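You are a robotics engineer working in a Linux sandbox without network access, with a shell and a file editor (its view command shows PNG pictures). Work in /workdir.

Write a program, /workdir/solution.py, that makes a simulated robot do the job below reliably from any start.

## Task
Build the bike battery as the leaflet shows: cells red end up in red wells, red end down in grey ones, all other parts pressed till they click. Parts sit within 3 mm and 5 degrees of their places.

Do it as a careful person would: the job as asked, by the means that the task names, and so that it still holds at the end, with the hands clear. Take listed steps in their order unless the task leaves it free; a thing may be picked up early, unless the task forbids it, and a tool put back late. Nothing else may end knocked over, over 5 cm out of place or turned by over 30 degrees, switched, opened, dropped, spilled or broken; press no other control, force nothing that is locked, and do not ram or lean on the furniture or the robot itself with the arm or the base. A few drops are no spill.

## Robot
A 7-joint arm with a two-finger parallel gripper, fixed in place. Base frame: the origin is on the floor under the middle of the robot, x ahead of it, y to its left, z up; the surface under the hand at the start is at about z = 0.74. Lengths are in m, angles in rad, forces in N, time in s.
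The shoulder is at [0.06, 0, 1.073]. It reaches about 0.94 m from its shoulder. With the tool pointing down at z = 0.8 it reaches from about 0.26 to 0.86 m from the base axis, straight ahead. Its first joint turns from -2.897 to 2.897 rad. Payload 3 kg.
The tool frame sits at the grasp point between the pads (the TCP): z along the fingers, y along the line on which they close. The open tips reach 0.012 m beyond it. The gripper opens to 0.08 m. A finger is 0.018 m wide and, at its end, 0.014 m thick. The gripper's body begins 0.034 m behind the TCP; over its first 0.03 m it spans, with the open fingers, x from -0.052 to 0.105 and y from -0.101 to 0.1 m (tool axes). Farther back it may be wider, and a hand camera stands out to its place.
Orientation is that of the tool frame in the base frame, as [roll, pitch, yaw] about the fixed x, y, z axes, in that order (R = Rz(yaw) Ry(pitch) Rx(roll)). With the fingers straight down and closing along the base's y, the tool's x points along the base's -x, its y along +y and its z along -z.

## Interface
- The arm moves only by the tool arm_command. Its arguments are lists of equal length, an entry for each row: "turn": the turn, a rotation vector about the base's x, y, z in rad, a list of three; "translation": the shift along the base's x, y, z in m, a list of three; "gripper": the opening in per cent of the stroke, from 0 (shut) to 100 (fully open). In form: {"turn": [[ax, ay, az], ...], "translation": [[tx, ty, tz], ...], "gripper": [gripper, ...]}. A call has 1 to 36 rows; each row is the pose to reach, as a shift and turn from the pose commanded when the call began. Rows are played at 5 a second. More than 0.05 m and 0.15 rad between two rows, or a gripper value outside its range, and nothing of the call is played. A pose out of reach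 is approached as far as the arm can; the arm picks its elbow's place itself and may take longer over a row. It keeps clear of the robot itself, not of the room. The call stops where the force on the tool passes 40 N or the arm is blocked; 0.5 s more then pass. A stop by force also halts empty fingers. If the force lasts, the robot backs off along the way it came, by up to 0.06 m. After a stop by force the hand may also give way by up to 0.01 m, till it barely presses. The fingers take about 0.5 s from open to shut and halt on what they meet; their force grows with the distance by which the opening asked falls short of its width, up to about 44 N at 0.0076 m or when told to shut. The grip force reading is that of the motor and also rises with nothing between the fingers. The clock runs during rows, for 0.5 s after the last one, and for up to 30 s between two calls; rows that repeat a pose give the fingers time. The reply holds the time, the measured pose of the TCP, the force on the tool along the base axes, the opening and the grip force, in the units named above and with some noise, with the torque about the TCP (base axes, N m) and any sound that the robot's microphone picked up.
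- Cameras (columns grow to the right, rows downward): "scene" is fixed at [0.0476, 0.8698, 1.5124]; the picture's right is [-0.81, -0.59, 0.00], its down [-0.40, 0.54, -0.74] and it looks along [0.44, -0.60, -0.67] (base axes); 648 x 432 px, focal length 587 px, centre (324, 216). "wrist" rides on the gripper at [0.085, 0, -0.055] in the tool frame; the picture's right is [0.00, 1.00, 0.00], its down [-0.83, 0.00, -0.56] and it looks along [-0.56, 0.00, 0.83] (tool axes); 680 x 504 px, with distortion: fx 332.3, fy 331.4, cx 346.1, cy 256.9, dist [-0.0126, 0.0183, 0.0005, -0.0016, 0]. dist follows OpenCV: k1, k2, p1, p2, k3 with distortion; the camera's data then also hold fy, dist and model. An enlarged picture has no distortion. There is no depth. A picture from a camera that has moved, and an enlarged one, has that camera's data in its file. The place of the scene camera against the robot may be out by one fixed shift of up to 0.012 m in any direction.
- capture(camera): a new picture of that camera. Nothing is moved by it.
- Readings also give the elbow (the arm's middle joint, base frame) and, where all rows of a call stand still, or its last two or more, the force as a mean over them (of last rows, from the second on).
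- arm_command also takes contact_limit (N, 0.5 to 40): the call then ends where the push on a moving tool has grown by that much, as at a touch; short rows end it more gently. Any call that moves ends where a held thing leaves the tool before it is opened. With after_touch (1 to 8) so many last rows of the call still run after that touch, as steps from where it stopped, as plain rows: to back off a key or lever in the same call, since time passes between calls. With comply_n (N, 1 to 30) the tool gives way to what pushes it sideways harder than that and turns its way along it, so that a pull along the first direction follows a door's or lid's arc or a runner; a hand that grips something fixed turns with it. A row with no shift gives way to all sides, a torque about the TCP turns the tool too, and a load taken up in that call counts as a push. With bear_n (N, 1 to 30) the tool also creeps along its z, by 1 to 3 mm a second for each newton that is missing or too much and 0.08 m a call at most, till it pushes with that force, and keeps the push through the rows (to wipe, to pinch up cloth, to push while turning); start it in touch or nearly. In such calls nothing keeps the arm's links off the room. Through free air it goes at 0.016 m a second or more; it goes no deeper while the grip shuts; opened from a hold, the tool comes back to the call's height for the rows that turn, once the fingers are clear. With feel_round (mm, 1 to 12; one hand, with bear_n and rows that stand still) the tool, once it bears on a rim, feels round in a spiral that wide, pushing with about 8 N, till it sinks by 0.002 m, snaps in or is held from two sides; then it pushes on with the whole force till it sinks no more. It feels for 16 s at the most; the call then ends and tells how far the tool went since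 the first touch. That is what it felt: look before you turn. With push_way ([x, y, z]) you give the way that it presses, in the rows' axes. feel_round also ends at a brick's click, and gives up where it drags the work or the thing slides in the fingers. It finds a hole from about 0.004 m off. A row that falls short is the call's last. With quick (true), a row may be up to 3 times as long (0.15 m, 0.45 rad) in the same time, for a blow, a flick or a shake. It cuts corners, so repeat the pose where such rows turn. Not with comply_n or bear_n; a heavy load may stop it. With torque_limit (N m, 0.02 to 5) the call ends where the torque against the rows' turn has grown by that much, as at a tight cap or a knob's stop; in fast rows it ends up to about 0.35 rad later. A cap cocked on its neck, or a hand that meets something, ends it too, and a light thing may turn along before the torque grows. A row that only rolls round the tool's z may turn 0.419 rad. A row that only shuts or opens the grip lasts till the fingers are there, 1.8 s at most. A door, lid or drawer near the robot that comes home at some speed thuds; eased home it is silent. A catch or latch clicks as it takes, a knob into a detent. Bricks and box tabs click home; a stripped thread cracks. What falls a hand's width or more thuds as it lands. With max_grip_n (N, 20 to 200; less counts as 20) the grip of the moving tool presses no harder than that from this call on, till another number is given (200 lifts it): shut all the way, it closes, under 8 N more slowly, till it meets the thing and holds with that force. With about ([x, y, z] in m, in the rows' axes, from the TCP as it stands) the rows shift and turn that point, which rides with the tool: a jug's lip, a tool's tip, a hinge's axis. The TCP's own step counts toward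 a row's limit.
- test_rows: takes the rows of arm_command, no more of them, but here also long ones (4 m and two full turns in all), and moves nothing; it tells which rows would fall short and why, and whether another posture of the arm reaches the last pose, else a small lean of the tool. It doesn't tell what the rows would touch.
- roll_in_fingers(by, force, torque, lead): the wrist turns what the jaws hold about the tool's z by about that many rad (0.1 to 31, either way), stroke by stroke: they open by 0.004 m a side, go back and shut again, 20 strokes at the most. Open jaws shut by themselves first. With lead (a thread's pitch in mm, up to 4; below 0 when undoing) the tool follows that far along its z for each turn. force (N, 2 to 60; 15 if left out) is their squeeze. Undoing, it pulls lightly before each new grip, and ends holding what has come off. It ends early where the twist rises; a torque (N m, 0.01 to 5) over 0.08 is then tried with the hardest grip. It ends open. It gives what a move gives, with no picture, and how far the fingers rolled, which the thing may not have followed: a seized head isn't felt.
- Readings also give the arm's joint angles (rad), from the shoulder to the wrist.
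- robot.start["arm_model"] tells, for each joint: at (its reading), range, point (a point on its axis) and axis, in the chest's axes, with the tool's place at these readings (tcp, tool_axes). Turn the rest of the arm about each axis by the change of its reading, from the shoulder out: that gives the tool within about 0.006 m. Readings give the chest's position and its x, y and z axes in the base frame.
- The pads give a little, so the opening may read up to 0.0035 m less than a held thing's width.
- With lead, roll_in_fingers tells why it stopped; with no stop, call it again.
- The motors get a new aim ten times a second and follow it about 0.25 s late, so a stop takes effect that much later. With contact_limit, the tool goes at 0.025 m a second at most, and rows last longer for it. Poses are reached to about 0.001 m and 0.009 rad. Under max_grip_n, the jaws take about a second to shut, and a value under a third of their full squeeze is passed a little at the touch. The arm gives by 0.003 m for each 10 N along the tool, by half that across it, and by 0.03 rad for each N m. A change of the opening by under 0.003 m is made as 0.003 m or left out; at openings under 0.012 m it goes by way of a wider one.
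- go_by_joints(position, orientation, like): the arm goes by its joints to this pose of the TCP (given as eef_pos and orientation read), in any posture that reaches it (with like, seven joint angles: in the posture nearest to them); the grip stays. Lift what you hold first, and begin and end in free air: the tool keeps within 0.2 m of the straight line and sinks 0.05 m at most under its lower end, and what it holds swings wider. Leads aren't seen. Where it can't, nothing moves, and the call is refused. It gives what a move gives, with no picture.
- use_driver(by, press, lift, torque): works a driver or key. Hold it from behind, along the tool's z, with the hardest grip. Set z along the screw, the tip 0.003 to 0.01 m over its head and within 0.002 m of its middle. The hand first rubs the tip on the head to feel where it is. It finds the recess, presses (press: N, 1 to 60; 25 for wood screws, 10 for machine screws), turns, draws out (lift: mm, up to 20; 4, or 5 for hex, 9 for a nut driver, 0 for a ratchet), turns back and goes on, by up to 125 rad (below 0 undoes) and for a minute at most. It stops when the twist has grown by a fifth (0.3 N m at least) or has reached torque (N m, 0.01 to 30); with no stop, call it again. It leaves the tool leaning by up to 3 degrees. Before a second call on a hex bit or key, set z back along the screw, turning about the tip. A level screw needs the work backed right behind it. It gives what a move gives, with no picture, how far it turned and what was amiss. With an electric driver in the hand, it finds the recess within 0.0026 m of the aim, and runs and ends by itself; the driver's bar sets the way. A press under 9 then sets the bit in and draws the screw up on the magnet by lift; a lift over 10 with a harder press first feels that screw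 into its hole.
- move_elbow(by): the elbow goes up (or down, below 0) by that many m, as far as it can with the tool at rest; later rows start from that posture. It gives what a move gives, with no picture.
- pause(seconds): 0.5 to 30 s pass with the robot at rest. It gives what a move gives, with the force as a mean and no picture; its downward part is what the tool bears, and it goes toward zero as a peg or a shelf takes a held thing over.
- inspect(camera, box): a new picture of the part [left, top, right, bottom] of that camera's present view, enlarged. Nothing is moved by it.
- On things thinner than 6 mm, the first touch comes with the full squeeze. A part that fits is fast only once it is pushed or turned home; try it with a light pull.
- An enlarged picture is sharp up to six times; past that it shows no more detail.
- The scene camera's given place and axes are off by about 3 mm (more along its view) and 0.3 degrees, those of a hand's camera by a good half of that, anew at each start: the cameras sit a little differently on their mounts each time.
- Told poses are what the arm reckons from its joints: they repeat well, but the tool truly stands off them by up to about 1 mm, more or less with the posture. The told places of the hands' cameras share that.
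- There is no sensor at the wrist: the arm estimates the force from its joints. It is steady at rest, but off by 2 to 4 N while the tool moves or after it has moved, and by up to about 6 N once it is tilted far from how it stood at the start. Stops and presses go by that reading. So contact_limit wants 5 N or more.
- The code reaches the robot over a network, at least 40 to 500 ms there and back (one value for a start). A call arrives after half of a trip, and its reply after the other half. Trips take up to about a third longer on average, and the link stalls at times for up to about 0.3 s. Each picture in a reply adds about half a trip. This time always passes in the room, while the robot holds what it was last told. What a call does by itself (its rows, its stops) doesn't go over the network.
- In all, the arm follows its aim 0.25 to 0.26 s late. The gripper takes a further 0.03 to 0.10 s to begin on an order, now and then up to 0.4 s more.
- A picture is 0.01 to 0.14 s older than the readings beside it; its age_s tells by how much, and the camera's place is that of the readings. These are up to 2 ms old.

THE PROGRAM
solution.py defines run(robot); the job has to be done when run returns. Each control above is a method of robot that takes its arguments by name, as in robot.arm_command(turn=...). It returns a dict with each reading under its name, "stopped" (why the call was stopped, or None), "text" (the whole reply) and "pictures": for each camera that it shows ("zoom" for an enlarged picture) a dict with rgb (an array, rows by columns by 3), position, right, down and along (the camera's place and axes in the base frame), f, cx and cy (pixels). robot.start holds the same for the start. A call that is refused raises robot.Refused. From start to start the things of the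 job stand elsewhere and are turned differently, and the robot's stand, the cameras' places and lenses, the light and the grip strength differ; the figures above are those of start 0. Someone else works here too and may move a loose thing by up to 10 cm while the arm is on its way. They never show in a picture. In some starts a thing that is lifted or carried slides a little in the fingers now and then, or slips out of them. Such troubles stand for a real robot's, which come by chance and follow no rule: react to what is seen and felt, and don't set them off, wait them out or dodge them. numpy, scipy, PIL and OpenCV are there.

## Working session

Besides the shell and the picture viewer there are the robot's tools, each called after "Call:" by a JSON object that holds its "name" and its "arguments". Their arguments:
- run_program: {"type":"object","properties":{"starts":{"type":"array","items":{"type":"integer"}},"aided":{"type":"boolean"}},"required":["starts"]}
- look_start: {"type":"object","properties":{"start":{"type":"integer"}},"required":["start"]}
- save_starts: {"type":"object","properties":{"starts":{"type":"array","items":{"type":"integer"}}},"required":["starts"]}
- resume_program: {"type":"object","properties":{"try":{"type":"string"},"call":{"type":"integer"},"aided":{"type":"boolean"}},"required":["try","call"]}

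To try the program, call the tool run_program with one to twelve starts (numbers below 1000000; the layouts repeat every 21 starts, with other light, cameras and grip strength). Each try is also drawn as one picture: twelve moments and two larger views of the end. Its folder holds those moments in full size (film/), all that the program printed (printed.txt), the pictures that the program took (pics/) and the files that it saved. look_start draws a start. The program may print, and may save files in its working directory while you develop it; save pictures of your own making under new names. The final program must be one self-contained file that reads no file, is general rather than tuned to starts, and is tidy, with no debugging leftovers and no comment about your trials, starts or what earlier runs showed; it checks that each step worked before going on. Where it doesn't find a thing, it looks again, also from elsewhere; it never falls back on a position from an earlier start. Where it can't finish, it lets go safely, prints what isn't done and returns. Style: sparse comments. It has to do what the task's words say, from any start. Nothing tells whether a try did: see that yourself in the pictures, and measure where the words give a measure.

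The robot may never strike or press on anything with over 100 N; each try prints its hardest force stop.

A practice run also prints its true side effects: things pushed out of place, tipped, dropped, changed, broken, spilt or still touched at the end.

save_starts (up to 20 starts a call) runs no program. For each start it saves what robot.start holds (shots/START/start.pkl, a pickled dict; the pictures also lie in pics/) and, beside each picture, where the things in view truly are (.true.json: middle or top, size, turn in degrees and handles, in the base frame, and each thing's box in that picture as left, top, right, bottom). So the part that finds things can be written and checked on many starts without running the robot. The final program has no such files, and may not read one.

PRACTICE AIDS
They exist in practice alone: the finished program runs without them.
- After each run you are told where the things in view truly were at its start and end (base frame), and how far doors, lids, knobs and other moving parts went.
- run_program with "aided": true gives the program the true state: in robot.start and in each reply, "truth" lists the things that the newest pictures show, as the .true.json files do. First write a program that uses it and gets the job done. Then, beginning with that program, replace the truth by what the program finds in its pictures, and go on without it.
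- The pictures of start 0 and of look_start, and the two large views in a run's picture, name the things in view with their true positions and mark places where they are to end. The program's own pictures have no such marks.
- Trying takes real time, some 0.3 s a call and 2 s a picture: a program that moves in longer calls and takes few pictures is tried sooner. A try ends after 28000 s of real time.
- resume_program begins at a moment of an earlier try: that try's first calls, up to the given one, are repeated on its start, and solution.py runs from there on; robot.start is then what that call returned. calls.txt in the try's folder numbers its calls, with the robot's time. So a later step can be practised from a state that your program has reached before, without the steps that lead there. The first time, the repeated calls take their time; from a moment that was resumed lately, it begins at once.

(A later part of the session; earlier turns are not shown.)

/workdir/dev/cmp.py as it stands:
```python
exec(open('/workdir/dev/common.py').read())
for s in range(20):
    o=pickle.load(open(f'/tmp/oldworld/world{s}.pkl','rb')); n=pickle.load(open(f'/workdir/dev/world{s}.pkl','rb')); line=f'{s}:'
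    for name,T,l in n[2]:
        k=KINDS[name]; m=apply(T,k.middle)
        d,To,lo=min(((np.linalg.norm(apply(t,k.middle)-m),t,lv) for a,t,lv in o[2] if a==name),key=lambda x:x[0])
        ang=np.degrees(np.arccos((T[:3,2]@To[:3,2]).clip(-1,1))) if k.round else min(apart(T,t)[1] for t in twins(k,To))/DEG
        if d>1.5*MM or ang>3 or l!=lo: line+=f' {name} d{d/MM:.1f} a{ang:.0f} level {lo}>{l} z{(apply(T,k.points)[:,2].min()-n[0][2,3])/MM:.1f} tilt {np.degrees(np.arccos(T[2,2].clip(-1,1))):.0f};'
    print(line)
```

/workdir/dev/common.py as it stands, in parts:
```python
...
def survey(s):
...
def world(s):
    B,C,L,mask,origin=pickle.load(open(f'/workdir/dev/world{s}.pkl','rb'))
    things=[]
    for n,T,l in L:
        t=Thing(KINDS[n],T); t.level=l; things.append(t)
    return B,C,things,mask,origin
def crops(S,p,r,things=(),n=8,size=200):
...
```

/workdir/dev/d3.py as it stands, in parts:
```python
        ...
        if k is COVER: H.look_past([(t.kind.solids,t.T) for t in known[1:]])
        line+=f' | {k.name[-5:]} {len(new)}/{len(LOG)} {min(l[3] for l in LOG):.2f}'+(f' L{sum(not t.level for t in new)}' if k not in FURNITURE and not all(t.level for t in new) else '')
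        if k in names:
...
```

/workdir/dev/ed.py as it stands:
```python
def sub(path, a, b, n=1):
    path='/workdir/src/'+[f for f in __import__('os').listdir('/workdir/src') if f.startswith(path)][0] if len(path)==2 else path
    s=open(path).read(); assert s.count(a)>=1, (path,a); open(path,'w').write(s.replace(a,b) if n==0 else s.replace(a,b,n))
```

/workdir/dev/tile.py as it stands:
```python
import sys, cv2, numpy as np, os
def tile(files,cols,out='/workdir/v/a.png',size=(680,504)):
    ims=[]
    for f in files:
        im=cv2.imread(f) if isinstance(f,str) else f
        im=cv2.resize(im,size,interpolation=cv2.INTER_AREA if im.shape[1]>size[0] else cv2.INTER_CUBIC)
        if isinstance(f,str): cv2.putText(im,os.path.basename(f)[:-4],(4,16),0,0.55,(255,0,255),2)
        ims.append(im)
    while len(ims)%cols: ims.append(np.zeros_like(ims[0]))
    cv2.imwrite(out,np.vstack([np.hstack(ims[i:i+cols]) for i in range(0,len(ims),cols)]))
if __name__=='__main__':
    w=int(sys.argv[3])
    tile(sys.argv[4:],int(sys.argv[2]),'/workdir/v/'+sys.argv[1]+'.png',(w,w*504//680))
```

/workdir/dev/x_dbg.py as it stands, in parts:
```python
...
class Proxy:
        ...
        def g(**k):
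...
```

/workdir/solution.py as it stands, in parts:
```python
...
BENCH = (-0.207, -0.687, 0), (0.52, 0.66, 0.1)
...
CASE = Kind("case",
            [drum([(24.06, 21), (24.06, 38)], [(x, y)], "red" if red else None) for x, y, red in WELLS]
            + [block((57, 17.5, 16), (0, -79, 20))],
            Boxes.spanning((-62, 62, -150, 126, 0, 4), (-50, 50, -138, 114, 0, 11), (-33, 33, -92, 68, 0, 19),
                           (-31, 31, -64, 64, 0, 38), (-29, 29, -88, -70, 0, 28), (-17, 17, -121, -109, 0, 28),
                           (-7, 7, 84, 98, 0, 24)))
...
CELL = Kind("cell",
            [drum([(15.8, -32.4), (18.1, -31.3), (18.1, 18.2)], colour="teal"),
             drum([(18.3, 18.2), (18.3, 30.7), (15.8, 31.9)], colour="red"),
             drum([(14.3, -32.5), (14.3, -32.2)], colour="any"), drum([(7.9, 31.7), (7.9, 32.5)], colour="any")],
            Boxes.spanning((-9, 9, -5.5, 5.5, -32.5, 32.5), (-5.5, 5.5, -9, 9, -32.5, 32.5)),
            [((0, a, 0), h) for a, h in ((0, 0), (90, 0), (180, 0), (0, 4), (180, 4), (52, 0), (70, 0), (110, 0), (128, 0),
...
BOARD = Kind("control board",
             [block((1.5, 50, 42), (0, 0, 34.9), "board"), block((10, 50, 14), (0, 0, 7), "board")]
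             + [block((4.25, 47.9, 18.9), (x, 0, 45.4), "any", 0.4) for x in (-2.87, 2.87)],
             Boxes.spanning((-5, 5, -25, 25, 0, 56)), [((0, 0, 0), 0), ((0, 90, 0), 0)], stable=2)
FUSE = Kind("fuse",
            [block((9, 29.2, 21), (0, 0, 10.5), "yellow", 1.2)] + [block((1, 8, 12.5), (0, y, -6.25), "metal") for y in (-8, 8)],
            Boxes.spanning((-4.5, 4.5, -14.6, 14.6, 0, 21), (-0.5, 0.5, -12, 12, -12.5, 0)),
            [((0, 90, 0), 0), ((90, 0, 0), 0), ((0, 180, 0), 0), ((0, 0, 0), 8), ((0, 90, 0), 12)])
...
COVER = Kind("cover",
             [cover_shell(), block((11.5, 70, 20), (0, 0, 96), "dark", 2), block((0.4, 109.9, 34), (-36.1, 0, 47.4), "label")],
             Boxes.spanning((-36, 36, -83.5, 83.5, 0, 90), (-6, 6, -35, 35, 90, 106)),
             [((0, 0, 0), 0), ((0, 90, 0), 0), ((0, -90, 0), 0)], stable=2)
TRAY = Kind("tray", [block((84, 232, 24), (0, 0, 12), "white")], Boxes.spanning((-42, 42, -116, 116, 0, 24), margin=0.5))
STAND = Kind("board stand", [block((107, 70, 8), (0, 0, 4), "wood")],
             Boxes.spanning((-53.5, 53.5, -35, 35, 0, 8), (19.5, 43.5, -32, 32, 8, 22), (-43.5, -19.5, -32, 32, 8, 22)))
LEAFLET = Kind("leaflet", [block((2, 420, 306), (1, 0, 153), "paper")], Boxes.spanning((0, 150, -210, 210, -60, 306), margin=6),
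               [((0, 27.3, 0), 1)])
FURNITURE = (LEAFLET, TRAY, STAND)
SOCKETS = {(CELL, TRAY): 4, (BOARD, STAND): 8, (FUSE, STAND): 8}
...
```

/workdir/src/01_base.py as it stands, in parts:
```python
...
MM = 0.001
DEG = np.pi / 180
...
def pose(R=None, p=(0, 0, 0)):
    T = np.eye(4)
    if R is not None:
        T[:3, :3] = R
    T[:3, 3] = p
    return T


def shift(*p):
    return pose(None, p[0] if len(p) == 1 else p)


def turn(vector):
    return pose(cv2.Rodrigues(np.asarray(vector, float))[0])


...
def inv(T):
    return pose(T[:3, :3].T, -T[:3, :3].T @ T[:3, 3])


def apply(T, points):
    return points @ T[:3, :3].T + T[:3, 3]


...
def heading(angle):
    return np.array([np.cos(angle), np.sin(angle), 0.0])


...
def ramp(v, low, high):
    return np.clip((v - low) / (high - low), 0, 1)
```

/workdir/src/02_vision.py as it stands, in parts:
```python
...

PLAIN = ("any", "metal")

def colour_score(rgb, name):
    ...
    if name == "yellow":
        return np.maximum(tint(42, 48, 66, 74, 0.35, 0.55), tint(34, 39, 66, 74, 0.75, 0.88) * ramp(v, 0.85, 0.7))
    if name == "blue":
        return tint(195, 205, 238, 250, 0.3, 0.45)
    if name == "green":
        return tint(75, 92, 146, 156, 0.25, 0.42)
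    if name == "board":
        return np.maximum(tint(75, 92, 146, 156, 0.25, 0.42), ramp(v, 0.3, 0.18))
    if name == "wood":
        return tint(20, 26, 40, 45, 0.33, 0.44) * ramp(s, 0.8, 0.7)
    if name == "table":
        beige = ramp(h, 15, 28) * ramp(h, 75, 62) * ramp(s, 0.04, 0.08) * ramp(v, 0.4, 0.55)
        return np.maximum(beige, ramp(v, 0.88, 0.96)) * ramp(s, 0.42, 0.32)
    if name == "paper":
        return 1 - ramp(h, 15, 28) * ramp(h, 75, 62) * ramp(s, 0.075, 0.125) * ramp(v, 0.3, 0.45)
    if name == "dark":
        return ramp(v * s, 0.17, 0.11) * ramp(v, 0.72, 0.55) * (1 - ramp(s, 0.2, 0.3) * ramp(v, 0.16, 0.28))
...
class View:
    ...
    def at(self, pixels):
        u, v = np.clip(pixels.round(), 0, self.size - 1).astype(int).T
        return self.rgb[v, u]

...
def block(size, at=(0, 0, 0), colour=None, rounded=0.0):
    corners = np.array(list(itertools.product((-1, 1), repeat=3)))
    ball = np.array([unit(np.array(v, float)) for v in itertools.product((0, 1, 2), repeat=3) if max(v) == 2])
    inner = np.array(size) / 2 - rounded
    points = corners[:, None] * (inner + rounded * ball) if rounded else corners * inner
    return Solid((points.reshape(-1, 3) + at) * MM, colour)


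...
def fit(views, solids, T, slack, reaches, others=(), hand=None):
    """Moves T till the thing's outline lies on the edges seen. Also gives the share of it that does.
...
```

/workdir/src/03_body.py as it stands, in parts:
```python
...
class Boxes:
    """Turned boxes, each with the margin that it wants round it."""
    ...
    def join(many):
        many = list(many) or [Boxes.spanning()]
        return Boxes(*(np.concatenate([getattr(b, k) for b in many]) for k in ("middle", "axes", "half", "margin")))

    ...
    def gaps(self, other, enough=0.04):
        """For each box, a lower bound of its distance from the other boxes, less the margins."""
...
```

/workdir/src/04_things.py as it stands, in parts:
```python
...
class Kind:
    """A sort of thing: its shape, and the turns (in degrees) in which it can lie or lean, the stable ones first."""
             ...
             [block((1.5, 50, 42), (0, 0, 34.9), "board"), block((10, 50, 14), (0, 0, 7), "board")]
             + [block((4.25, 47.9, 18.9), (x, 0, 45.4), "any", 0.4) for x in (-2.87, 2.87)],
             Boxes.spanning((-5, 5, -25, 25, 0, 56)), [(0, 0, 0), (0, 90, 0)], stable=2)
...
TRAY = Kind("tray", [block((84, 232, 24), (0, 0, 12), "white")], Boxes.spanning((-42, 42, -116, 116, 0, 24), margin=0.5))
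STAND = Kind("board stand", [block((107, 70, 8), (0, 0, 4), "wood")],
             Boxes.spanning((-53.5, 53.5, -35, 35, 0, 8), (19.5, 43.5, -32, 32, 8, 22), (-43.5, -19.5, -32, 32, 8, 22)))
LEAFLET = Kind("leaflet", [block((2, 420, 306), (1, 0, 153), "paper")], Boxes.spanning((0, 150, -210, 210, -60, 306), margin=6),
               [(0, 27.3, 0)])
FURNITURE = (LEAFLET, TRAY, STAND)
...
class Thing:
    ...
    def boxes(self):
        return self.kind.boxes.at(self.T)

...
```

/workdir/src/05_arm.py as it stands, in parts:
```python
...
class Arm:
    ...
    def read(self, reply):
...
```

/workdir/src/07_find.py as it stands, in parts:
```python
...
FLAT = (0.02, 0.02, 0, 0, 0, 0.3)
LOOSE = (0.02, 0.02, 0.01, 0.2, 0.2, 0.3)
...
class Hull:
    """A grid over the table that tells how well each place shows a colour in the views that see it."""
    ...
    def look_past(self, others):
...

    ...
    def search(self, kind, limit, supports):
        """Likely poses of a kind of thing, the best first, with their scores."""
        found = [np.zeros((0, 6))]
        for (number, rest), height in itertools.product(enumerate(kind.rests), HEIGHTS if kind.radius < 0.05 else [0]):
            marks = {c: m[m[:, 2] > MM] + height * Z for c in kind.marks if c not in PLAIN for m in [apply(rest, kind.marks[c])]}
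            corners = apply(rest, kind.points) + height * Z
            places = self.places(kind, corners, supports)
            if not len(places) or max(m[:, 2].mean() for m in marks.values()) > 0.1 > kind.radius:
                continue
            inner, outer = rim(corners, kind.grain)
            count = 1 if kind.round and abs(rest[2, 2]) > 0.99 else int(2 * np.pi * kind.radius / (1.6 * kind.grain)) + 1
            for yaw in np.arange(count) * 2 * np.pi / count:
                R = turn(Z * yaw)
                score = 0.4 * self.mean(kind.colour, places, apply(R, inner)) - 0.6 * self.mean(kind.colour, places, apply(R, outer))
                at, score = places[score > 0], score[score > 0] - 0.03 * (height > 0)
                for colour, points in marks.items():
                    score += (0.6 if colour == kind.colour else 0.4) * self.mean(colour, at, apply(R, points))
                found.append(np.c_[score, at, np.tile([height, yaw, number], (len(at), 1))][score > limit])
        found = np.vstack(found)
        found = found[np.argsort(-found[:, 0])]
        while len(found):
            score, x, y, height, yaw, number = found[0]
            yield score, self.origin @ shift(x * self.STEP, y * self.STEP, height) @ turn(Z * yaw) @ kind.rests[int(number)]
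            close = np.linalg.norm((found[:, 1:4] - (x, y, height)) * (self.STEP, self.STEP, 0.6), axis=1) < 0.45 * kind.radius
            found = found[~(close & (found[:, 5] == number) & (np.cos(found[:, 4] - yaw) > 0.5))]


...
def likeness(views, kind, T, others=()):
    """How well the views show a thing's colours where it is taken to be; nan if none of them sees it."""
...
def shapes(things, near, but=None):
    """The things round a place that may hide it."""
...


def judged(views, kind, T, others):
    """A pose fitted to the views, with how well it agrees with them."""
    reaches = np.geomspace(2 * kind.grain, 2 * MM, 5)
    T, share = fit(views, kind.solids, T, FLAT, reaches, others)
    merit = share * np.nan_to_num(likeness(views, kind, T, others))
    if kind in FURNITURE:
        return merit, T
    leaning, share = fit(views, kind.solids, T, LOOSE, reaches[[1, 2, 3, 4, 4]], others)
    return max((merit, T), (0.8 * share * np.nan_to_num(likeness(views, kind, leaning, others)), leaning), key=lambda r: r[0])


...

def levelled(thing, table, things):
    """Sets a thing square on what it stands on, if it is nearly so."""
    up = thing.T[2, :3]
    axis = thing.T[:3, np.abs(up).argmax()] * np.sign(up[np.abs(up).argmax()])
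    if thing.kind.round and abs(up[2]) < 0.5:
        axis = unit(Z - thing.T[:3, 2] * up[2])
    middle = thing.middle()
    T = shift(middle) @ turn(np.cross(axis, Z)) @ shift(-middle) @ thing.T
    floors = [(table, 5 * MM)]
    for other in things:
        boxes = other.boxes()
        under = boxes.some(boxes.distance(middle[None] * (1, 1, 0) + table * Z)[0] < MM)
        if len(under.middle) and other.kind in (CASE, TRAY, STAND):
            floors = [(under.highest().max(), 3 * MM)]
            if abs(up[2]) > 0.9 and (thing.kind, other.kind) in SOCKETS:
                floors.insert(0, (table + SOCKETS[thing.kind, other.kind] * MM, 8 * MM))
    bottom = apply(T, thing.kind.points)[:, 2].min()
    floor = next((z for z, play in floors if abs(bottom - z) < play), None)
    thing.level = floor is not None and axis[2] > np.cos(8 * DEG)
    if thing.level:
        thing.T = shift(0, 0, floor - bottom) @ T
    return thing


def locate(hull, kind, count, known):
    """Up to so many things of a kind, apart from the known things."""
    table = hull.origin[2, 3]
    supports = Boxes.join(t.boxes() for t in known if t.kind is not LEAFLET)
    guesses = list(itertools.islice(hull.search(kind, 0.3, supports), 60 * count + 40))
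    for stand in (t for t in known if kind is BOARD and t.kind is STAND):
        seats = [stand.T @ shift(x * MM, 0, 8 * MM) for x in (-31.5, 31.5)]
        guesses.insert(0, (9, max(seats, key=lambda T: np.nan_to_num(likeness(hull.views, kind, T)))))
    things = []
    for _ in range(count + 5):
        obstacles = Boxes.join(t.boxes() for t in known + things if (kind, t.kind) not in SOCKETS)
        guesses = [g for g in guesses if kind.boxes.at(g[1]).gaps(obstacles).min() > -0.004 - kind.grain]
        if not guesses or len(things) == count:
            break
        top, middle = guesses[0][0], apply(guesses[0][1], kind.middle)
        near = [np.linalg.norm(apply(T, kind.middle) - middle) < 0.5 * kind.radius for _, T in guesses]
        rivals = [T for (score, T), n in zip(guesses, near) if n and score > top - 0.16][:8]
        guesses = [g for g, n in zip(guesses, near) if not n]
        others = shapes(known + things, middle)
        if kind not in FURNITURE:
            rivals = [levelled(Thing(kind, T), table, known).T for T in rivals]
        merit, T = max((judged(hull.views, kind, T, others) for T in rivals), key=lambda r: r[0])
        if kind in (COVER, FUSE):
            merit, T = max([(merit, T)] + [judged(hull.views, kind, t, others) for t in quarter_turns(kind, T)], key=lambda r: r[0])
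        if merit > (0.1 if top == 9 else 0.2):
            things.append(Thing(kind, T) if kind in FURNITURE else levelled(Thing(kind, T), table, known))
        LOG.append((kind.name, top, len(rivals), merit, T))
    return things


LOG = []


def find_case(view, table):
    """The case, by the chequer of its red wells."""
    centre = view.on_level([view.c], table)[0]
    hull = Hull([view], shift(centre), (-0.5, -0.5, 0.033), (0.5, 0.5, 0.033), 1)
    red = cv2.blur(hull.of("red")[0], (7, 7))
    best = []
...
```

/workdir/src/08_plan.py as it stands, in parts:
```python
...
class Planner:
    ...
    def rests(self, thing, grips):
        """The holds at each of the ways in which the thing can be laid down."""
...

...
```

View /workdir/v/a.png

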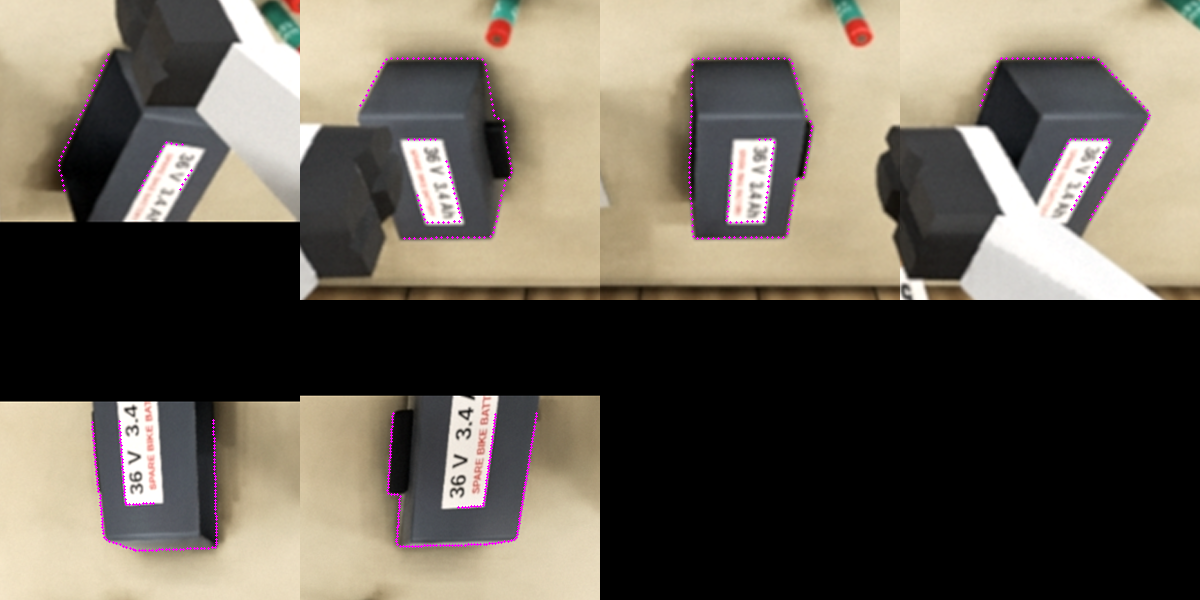

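```bash
cd /workdir && python - <<'E'
exec(open('dev/ed.py').read())
s=open('src/07_find.py').read()
a=s.index('def judged('); b=s.index('def levelled(')
s=s[:a]+'''def judged(views, thing, others):
    """A thing fitted to the views, with how well it agrees with them."""
    kind = thing.kind
    reaches = np.geomspace(2 * kind.grain, 2 * MM, 5)
    T, share = fit(views, kind.solids, thing.T, FLAT, reaches, others)
    found = [(share if thing.level else 0.75 * share, T)]
    if kind not in FURNITURE:
        T, share = fit(views, kind.solids, T, LOOSE, reaches[[1, 2, 3, 4, 4]], others)
        found.append((0.8 * share, T))
    return max(((share * np.nan_to_num(likeness(views, kind, T, others)), T) for share, T in found), key=lambda r: r[0])


def variants(kind, T):
    """Poses that are easily taken for this one: the body in the same place but facing another way, or a little aside."""
    if kind not in (COVER, FUSE):
        return []
    body, rest = kind.solids[0].middle, kind.rests[int(kind is COVER and abs(T[2, 2]) < 0.7)]
    yaw = np.arctan2(-T[0, 1], T[1, 1]) if abs(T[2, 1]) < 0.7 else np.arctan2(-T[0, 0], T[1, 0])
    turned = [pose((turn(Z * (yaw + a * DEG)) @ rest)[:3, :3]) for a in (0, 90, 180, 270)]
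    aside = [shift(0.02 * heading(yaw + a * DEG)) @ T for a in (0, 90, 180, 270) if kind is COVER]
    return [shift(apply(T, body)) @ R @ shift(-body) for R in turned] + aside


'''+s[b:]
a=s.index('def locate('); b=s.index('LOG = []')
s=s[:a]+'''def locate(hull, kind, count, known):
    """Up to so many things of a kind, apart from the known things."""
    def settled(T):
        return levelled(Thing(kind, T), hull.origin[2, 3], known)

    def best_of(poses):
        return max((judged(hull.views, settled(T), others) for T in poses), key=lambda r: r[0], default=(0, None))

    guesses = list(itertools.islice(hull.search(kind, 0.3, Boxes.join(t.boxes() for t in known if t.kind is not LEAFLET)), 60 * count + 40))
    for stand in (t for t in known if kind is BOARD and t.kind is STAND):
        seats = [stand.T @ shift(x * MM, 0, 8 * MM) for x in (-31.5, 31.5)]
        guesses.insert(0, (np.inf, max(seats, key=lambda T: np.nan_to_num(likeness(hull.views, kind, T)))))
    found = []
    for _ in range(count + 4):
        things = known + [thing for _, thing in found]
        obstacles = Boxes.join(t.boxes() for t in things if (kind, t.kind) not in SOCKETS)
        guesses = [g for g in guesses if kind.boxes.at(g[1]).gaps(obstacles).min() > -0.004 - kind.grain]
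        if not guesses or sum(merit > 0.5 for merit, _ in found) >= count:
            break
        top, middle = guesses[0][0], apply(guesses[0][1], kind.middle)
        near = [np.linalg.norm(apply(T, kind.middle) - middle) < 0.5 * kind.radius for _, T in guesses]
        rivals = [T for (score, T), n in zip(guesses, near) if n and score >= top - 0.16][:8]
        guesses = [g for g, n in zip(guesses, near) if not n]
        others = shapes(things, middle)
        merit, T = best_of(rivals)
        for _ in range(2):
            better = best_of(variants(kind, T))
            if better[0] < merit + 0.02:
                break
            merit, T = better
        merit += 0.1 * np.isinf(top)
        if merit > 0.2:
            found.append((merit, settled(T)))
        LOG.append((kind.name, top, len(rivals), merit, T))
    return [thing for _, thing in sorted(found, key=lambda f: -f[0])[:count]]


'''+s[b:]
s=s.replace('''    """Sets a thing square on what it stands on, if it is nearly so."""
''','''    """Sets a thing square on what it stands on, if it is nearly so."""
    thing.level = thing.kind in FURNITURE
    if thing.level:
        return thing
''')
s=s.replace('score[score > 0] - 0.03 * (height > 0)','score[score > 0] - 0.03 * (height > 0) - 0.05 * (number >= len(kind.stable))')
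open('src/07_find.py','w').write(s)
sub('dev/d3.py',"""line+=f' | {k.name[-5:]} {len(new)}/{len(LOG)} {min(l[3] for l in LOG):.2f}'""","""ms=sorted((l[3] for l in LOG),reverse=True)+[0]; line+=f' | {k.name[-4:]} {ms[n-1]:.2f}'+(f'>{ms[n]:.2f}' if ms[n] else '')+(' MISSING' if len(new)<n else '')""")
E
export OMP_NUM_THREADS=1 OPENBLAS_NUM_THREADS=1
(python dev/d3.py 0 1 2 3 4 5 6 7 8 9 > /tmp/a.txt 2>&1 &  python dev/d3.py 10 11 12 13 14 15 16 17 18 19 > /tmp/b.txt 2>&1; wait); cat /tmp/a.txt /tmp/b.txt; python dev/cmp.py | sed 's/leaflet d1[^;]*;//' | grep ';'
```

```text
0 | flet 0.77 | over 0.90 x | tray 0.31 | tand 0.60 | cell 0.59 e1.2 | idge 0.91 e1.0 | fuse 0.95 x |  cap 0.98 z | oard 0.52 e0.8 24s
1 | flet 0.79 | over 0.87 x | tray 0.48 | tand 0.49>0.23 | cell 0.60 e1.1 | idge 0.87 e1.3 | fuse 0.92 x |  cap 1.00 z | oard 0.48>0.30 e0.6 29s
2 | flet 0.75 | over 0.86 x | tray 0.33 | tand 0.50>0.17 | cell 0.50>0.17 e1.6 | idge 0.91 e2.1 | fuse 0.76 x |  cap 0.95 z | oard 0.46>0.35 e1.1 29s
3 | flet 0.78 | over 0.84 z | tray 0.43 | tand 0.63 | cell 0.53 e0.8 | idge 0.95 e1.0 | fuse 0.87 x |  cap 0.96 z | oard 0.50>0.33 e0.6 29s
4 | flet 0.81 | over 0.87 x | tray 0.31 | tand 0.53 | cell 0.56 e1.9 | idge 0.88 e1.0 | fuse 0.86 x |  cap 0.98 z | oard 0.48>0.38 e0.7 24s
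5 | flet 0.73 | over 0.87 x | tray 0.45 | tand 0.61 | cell 0.58 e1.1 | idge 0.83 e1.1 | fuse 0.86 x |  cap 0.98 z | oard 0.47>0.38 e0.6 25s
6 | flet 0.68 | over 0.80 x | tray 0.31 | tand 0.58 | cell 0.58 e1.5 | idge 0.82 e1.7 | fuse 0.87 x |  cap 0.97 z | oard 0.46>0.33 e1.6 29s
7 | flet 0.72 | over 0.87 x | tray 0.45 | tand 0.61 | cell 0.52 e1.4 | idge 0.94 e0.8 | fuse 0.82 x |  cap 0.97 z | oard 0.39>0.33 e0.6 26s
8 | flet 0.80 | over 0.85 x | tray 0.43>0.06 | tand 0.42 | cell 0.53 e1.1 | idge 0.86 e1.1 | fuse 0.87 x |  cap 0.92 z | oard 0.36>0.26 e0.7 30s
9 | flet 0.70 | over 0.82 x | tray 0.37 | tand 0.55 | cell 0.56 e0.9 | idge 0.88 e0.7 | fuse 0.90 x |  cap 0.98 z | oard 0.46>0.35 e0.9 28s
10 | flet 0.82 | over 0.86 x | tray 0.40 | tand 0.46>0.16 | cell 0.52 e0.8 | idge 0.93 e0.9 | fuse 0.94 x |  cap 0.93 z | oard 0.38>0.38 L1 e779.8 26s
11 | flet 0.63 | over 0.84 x | tray 0.45 | tand 0.59 | cell 0.54 e1.1 | idge 0.74 e0.8 | fuse 0.88 x |  cap 0.96 z | oard 0.45>0.36 e0.7 27s
12 | flet 0.80 | over 0.87 x | tray 0.40 | tand 0.51 | cell 0.57 e1.4 | idge 0.80 e1.2 | fuse 0.85 x |  cap 0.98 z | oard 0.46>0.29 e0.6 28s
13 | flet 0.70 | over 0.84 x | tray 0.38>0.20 | tand 0.62 | cell 0.52 e1.1 | idge 0.80 e0.8 | fuse 0.81 x |  cap 0.95 z | oard 0.45>0.29 e1.1 27s
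14 | flet 0.76 | over 0.87 x | tray 0.46>0.16 | tand 0.51 | cell 0.56 e0.7 | idge 0.80 e1.2 | fuse 0.88 x |  cap 0.94 z | oard 0.42>0.30 e1.4 31s
15 | flet 0.76 | over 0.89 x | tray 0.47 | tand 0.65 | cell 0.59 e1.4 | idge 0.69 e1.1 | fuse 0.76 x |  cap 0.96 z | oard 0.42>0.26 e0.3 29s
16 | flet 0.70 | over 0.87 x | tray 0.37>0.14 | tand 0.60 | cell 0.59 e0.8 | idge 0.80 e0.6 | fuse 0.92 x |  cap 0.99 z | oard 0.53 e0.4 27s
17 | flet 0.72 | over 0.86 x | tray 0.46>0.02 | tand 0.60 | cell 0.59 L1 e2.1 | idge 0.91 e1.2 | fuse 0.71 x |  cap 0.97 z | oard 0.43>0.30 e1.0 30s
18 | flet 0.85 | over 0.91 x | tray 0.34>0.21 | tand 0.53 | cell 0.49>0.42 e2.3 | idge 0.74 e1.7 | fuse 0.90 x |  cap 0.95 z | oard 0.40>0.35 e0.6 29s
19 | flet 0.74 | over 0.91 x | tray 0.30>0.13 | tand 0.64 | cell 0.56 e2.7 | idge 0.75 e1.6 | fuse 0.87 x |  cap 0.99 z | oard 0.53 e2.2 23s
0:  tray d0.0 a0 level False>True z0.0 tilt 0; board stand d0.0 a0 level False>True z0.0 tilt 0;
1:  tray d0.0 a0 level False>True z0.0 tilt 0; board stand d0.0 a0 level False>True z0.0 tilt 0;
2:  tray d0.0 a0 level False>True z0.0 tilt 0; board stand d0.0 a0 level False>True z0.0 tilt 0;
3:  tray d0.0 a0 level False>True z0.0 tilt 0; board stand d0.0 a0 level False>True z0.0 tilt 0;
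4:  tray d0.0 a0 level False>True z0.0 tilt 0; board stand d2.6 a0 level False>True z0.0 tilt 0;
5:  tray d0.0 a0 level False>True z0.0 tilt 0; board stand d0.0 a0 level False>True z0.0 tilt 0;
6:  tray d0.0 a0 level False>True z0.0 tilt 0; board stand d0.0 a0 level False>True z0.0 tilt 0;
7:  tray d0.0 a0 level False>True z0.0 tilt 0; board stand d0.0 a0 level False>True z0.0 tilt 0;
8:  tray d0.0 a0 level False>True z0.0 tilt 0; board stand d0.0 a0 level False>True z0.0 tilt 0;
9:  tray d0.0 a0 level False>True z0.0 tilt 0; board stand d0.0 a0 level False>True z0.0 tilt 0;
10:  tray d0.0 a0 level False>True z0.0 tilt 0; board stand d0.0 a0 level False>True z0.0 tilt 0; control board d776.3 a4 level True>False z6.3 tilt 3;
11:  tray d0.0 a0 level False>True z0.0 tilt 0; board stand d0.0 a0 level False>True z0.0 tilt 0;
12:  tray d0.0 a0 level False>True z0.0 tilt 0; board stand d0.0 a0 level False>True z0.0 tilt 0;
13:  tray d0.0 a0 level False>True z0.0 tilt 0; board stand d0.0 a0 level False>True z0.0 tilt 0;
14:  tray d0.0 a0 level False>True z0.0 tilt 0; board stand d0.0 a0 level False>True z0.0 tilt 0;
15:  tray d0.0 a0 level False>True z0.0 tilt 0; board stand d0.0 a0 level False>True z0.0 tilt 0;
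16:  tray d0.0 a0 level False>True z0.0 tilt 0; board stand d0.0 a0 level False>True z0.0 tilt 0;
17:  tray d0.0 a0 level False>True z0.0 tilt 0; board stand d0.0 a0 level False>True z0.0 tilt 0;
18:  tray d0.0 a0 level False>True z0.0 tilt 0; board stand d0.0 a0 level False>True z0.0 tilt 0; cell d2.0 a0 level True>True z4.0 tilt 180;
19:  tray d0.2 a0 level False>True z0.0 tilt 0; board stand d0.0 a0 level False>True z0.0 tilt 0;
```

```bash
cd /workdir && cat > dev/q2.py <<'E'
exec(open('/workdir/dev/common.py').read())
ims=[]
for s,kind,n in ((10,BOARD,1),(18,CELL,10)):
    B,C,V=survey(s); S=[v for v in V if v.tag!='cal']
    H=Hull(S,B,*BENCH); known=[t for t in world(s)[2] if t.kind in (CASE,LEAFLET,COVER,TRAY,STAND) or kind is BOARD and t.kind is not BOARD]
    H.look_past([(t.kind.solids,t.T) for t in known if t.kind in (LEAFLET,COVER)])
    LOG.clear(); locate(H,kind,n,known)
    for l in LOG: print(l[:4],apply(inv(B),l[4][:3,3])/MM)
    L=sorted(LOG,key=lambda l:-l[3])
    for l in (LOG[0],L[0]) if kind is BOARD else L[9:11]:
        t=Thing(kind,l[4]); ims+=crops(S,t.middle(),0.05,[t],size=200)
tile(ims,8,size=(200,200))
E
python dev/q2.py
```

```text
('control board', inf, 1, np.float64(0.30147462109573014)) [ 173.22 -110.6     8.  ]
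('control board', np.float64(0.5853141558170318), 4, np.float64(0.3062434956876938)) [-13.2  -93.5   16.95]
('control board', np.float64(0.5692044508457184), 4, np.float64(0.35315531928682586)) [121.93 667.93   4.57]
('control board', np.float64(0.5590505015850067), 4, np.float64(0.3758486004199012)) [ 160.55 -685.81   10.65]
('control board', np.float64(0.5549804878234863), 3, np.float64(0.3804941128146264)) [129.72 666.02   6.88]
('cell', np.float64(0.7480145767331123), 1, np.float64(0.6738301355027991)) [-107.4   458.53   32.5 ]
('cell', np.float64(0.7337022796273232), 1, np.float64(0.6162302819915296)) [ 22.41 436.92  32.5 ]
('cell', np.float64(0.6762721836566925), 2, np.float64(0.599755858552867)) [-34.2  227.64  36.5 ]
('cell', np.float64(0.6484290510416031), 2, np.float64(0.5987804294039365)) [ 12.01 178.12  36.5 ]
('cell', np.float64(0.6393406093120575), 2, np.float64(0.5689104317977864)) [-31.11 323.47  36.5 ]
('cell', np.float64(0.6263580024242401), 2, np.float64(0.6308353098539206)) [ 13.26 226.29  36.5 ]
('cell', np.float64(0.6199387311935425), 2, np.float64(0.4991707734807709)) [ 15.63 274.1   36.5 ]
('cell', np.float64(0.6123906746506691), 1, np.float64(0.6483868012313581)) [-103.63  235.26   32.5 ]
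('cell', np.float64(0.5726654231548309), 2, np.float64(0.48538656010256187)) [ 17.04 322.03  36.5 ]
('cell', np.float64(0.4424724876880646), 2, np.float64(0.610086684531354)) [-158.54  -26.41   32.5 ]
('cell', np.float64(0.3974974316358566), 1, np.float64(0.4179464355843967)) [ 22.45 436.57  32.89]
('cell', np.float64(0.364390657544136), 1, np.float64(0.19960287799326218)) [-109.77  450.61   40.5 ]
```

View /workdir/v/a.png

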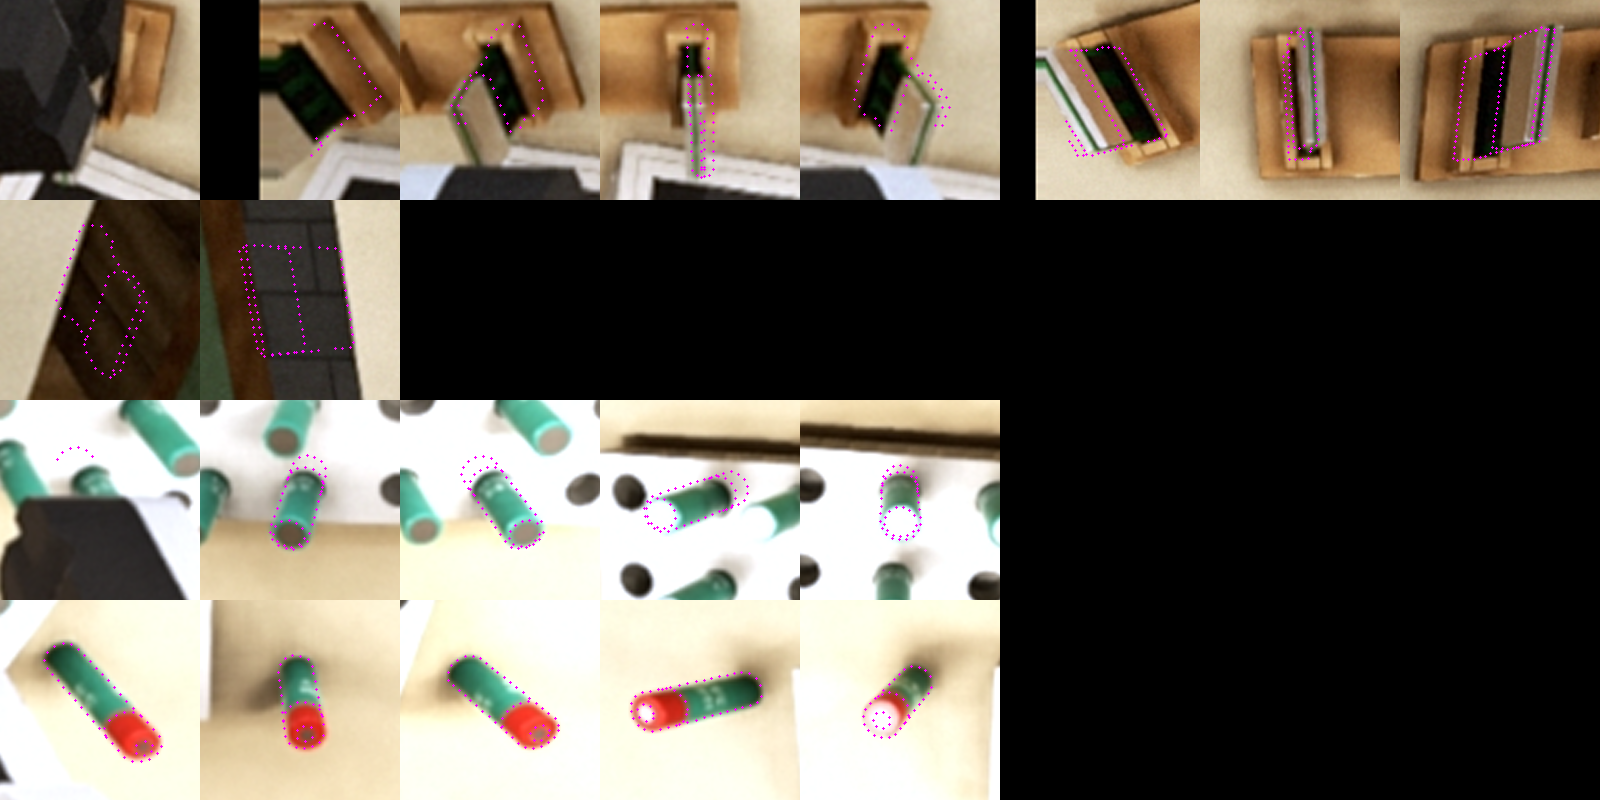

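```bash
cd /workdir && python - <<'E'
exec(open('dev/ed.py').read())
sub('04','''STAND = Kind("board stand", [block((107, 70, 8), (0, 0, 4), "wood")],''',
'''STAND = Kind("board stand",
             [block((107, 70, 8), (0, 0, 4), "wood")]
             + [block(size, (x + s * dx, s * dy, 15)) for x in (-31.5, 31.5) for s in (-1, 1)
                for size, dx, dy in (((6, 64, 14), 9, 0), ((24, 6, 14), 0, 29))],''')
sub('04','(x, 0, 45.4), "any", 0.4)','(x, 0, 45.4), "steel", 0.4)')
sub('02','PLAIN = ("any", "metal")','PLAIN = ("any", "metal", "steel")')
sub('02','''    if name == "wood":''','''    if name == "steel":
        return ramp(v, 0.26, 0.38) * ramp(s, 0.45, 0.35)
    if name == "wood":''')
sub('07','''        if merit > 0.2:
''','''        if merit > 0.2 and all(np.linalg.norm(apply(T, kind.middle) - t.middle()) > 0.009 for _, t in found):
''')
E
export OMP_NUM_THREADS=1 OPENBLAS_NUM_THREADS=1
(python dev/d3.py 0 1 2 3 4 5 6 7 8 9 > /tmp/a.txt 2>&1 &  python dev/d3.py 10 11 12 13 14 15 16 17 18 19 > /tmp/b.txt 2>&1; wait); cat /tmp/a.txt /tmp/b.txt | cut -d'|' -f1,5,6,10; python dev/cmp.py | sed 's/leaflet d1[^;]*;//; s/[a-z ]* d0.[0-9] a0 level False>True[^;]*;//g' | grep ';'
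```

```text
0 | tand 0.67 | cell 0.59 e1.2 | oard 0.63 e0.8 25s
1 | tand 0.52 | cell 0.60 e1.1 | oard 0.53 e0.6 28s
2 | tand 0.58 | cell 0.50>0.17 e1.6 | oard 0.55 e1.0 30s
3 | tand 0.66 | cell 0.53 e0.8 | oard 0.67 e0.6 31s
4 | tand 0.55 | cell 0.56 e1.9 | oard 0.64 e0.7 27s
5 | tand 0.67 | cell 0.58 e1.1 | oard 0.62 e0.6 25s
6 | tand 0.64 | cell 0.58 e1.5 | oard 0.54 e1.6 27s
7 | tand 0.64 | cell 0.52 e1.4 | oard 0.53 e0.5 24s
8 | tand 0.50>0.04 | cell 0.53 e1.1 | oard 0.42>0.15 e1.1 33s
9 | tand 0.61 | cell 0.56 e0.9 | oard 0.57 e0.8 27s
10 | tand 0.54 | cell 0.52 e0.8 | oard 0.43>0.16 e3.4 28s
11 | tand 0.60 | cell 0.54 e1.1 | oard 0.57 e0.6 27s
12 | tand 0.52 | cell 0.57 e1.4 | oard 0.56 e0.6 28s
13 | tand 0.65 | cell 0.53>0.52 e1.1 | oard 0.58 e1.1 27s
14 | tand 0.57 | cell 0.56 e0.7 | oard 0.49>0.18 e1.4 37s
15 | tand 0.72 | cell 0.59 e1.4 | oard 0.60 e0.4 26s
16 | tand 0.58 | cell 0.60>0.59 e0.8 | oard 0.54 e0.4 29s
17 | tand 0.64 | cell 0.59 L1 e2.1 | oard 0.56 e1.0 27s
18 | tand 0.59 | cell 0.49>0.42 e2.3 | oard 0.53 e0.5 28s
19 | tand 0.73 | cell 0.56 e2.7 | oard 0.66 e2.1 23s
4: board stand d2.6 a0 level False>True z0.0 tilt 0;
16: board stand d2.4 a0 level False>True z0.0 tilt 0;
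18: cell d2.0 a0 level True>True z4.0 tilt 180;
```

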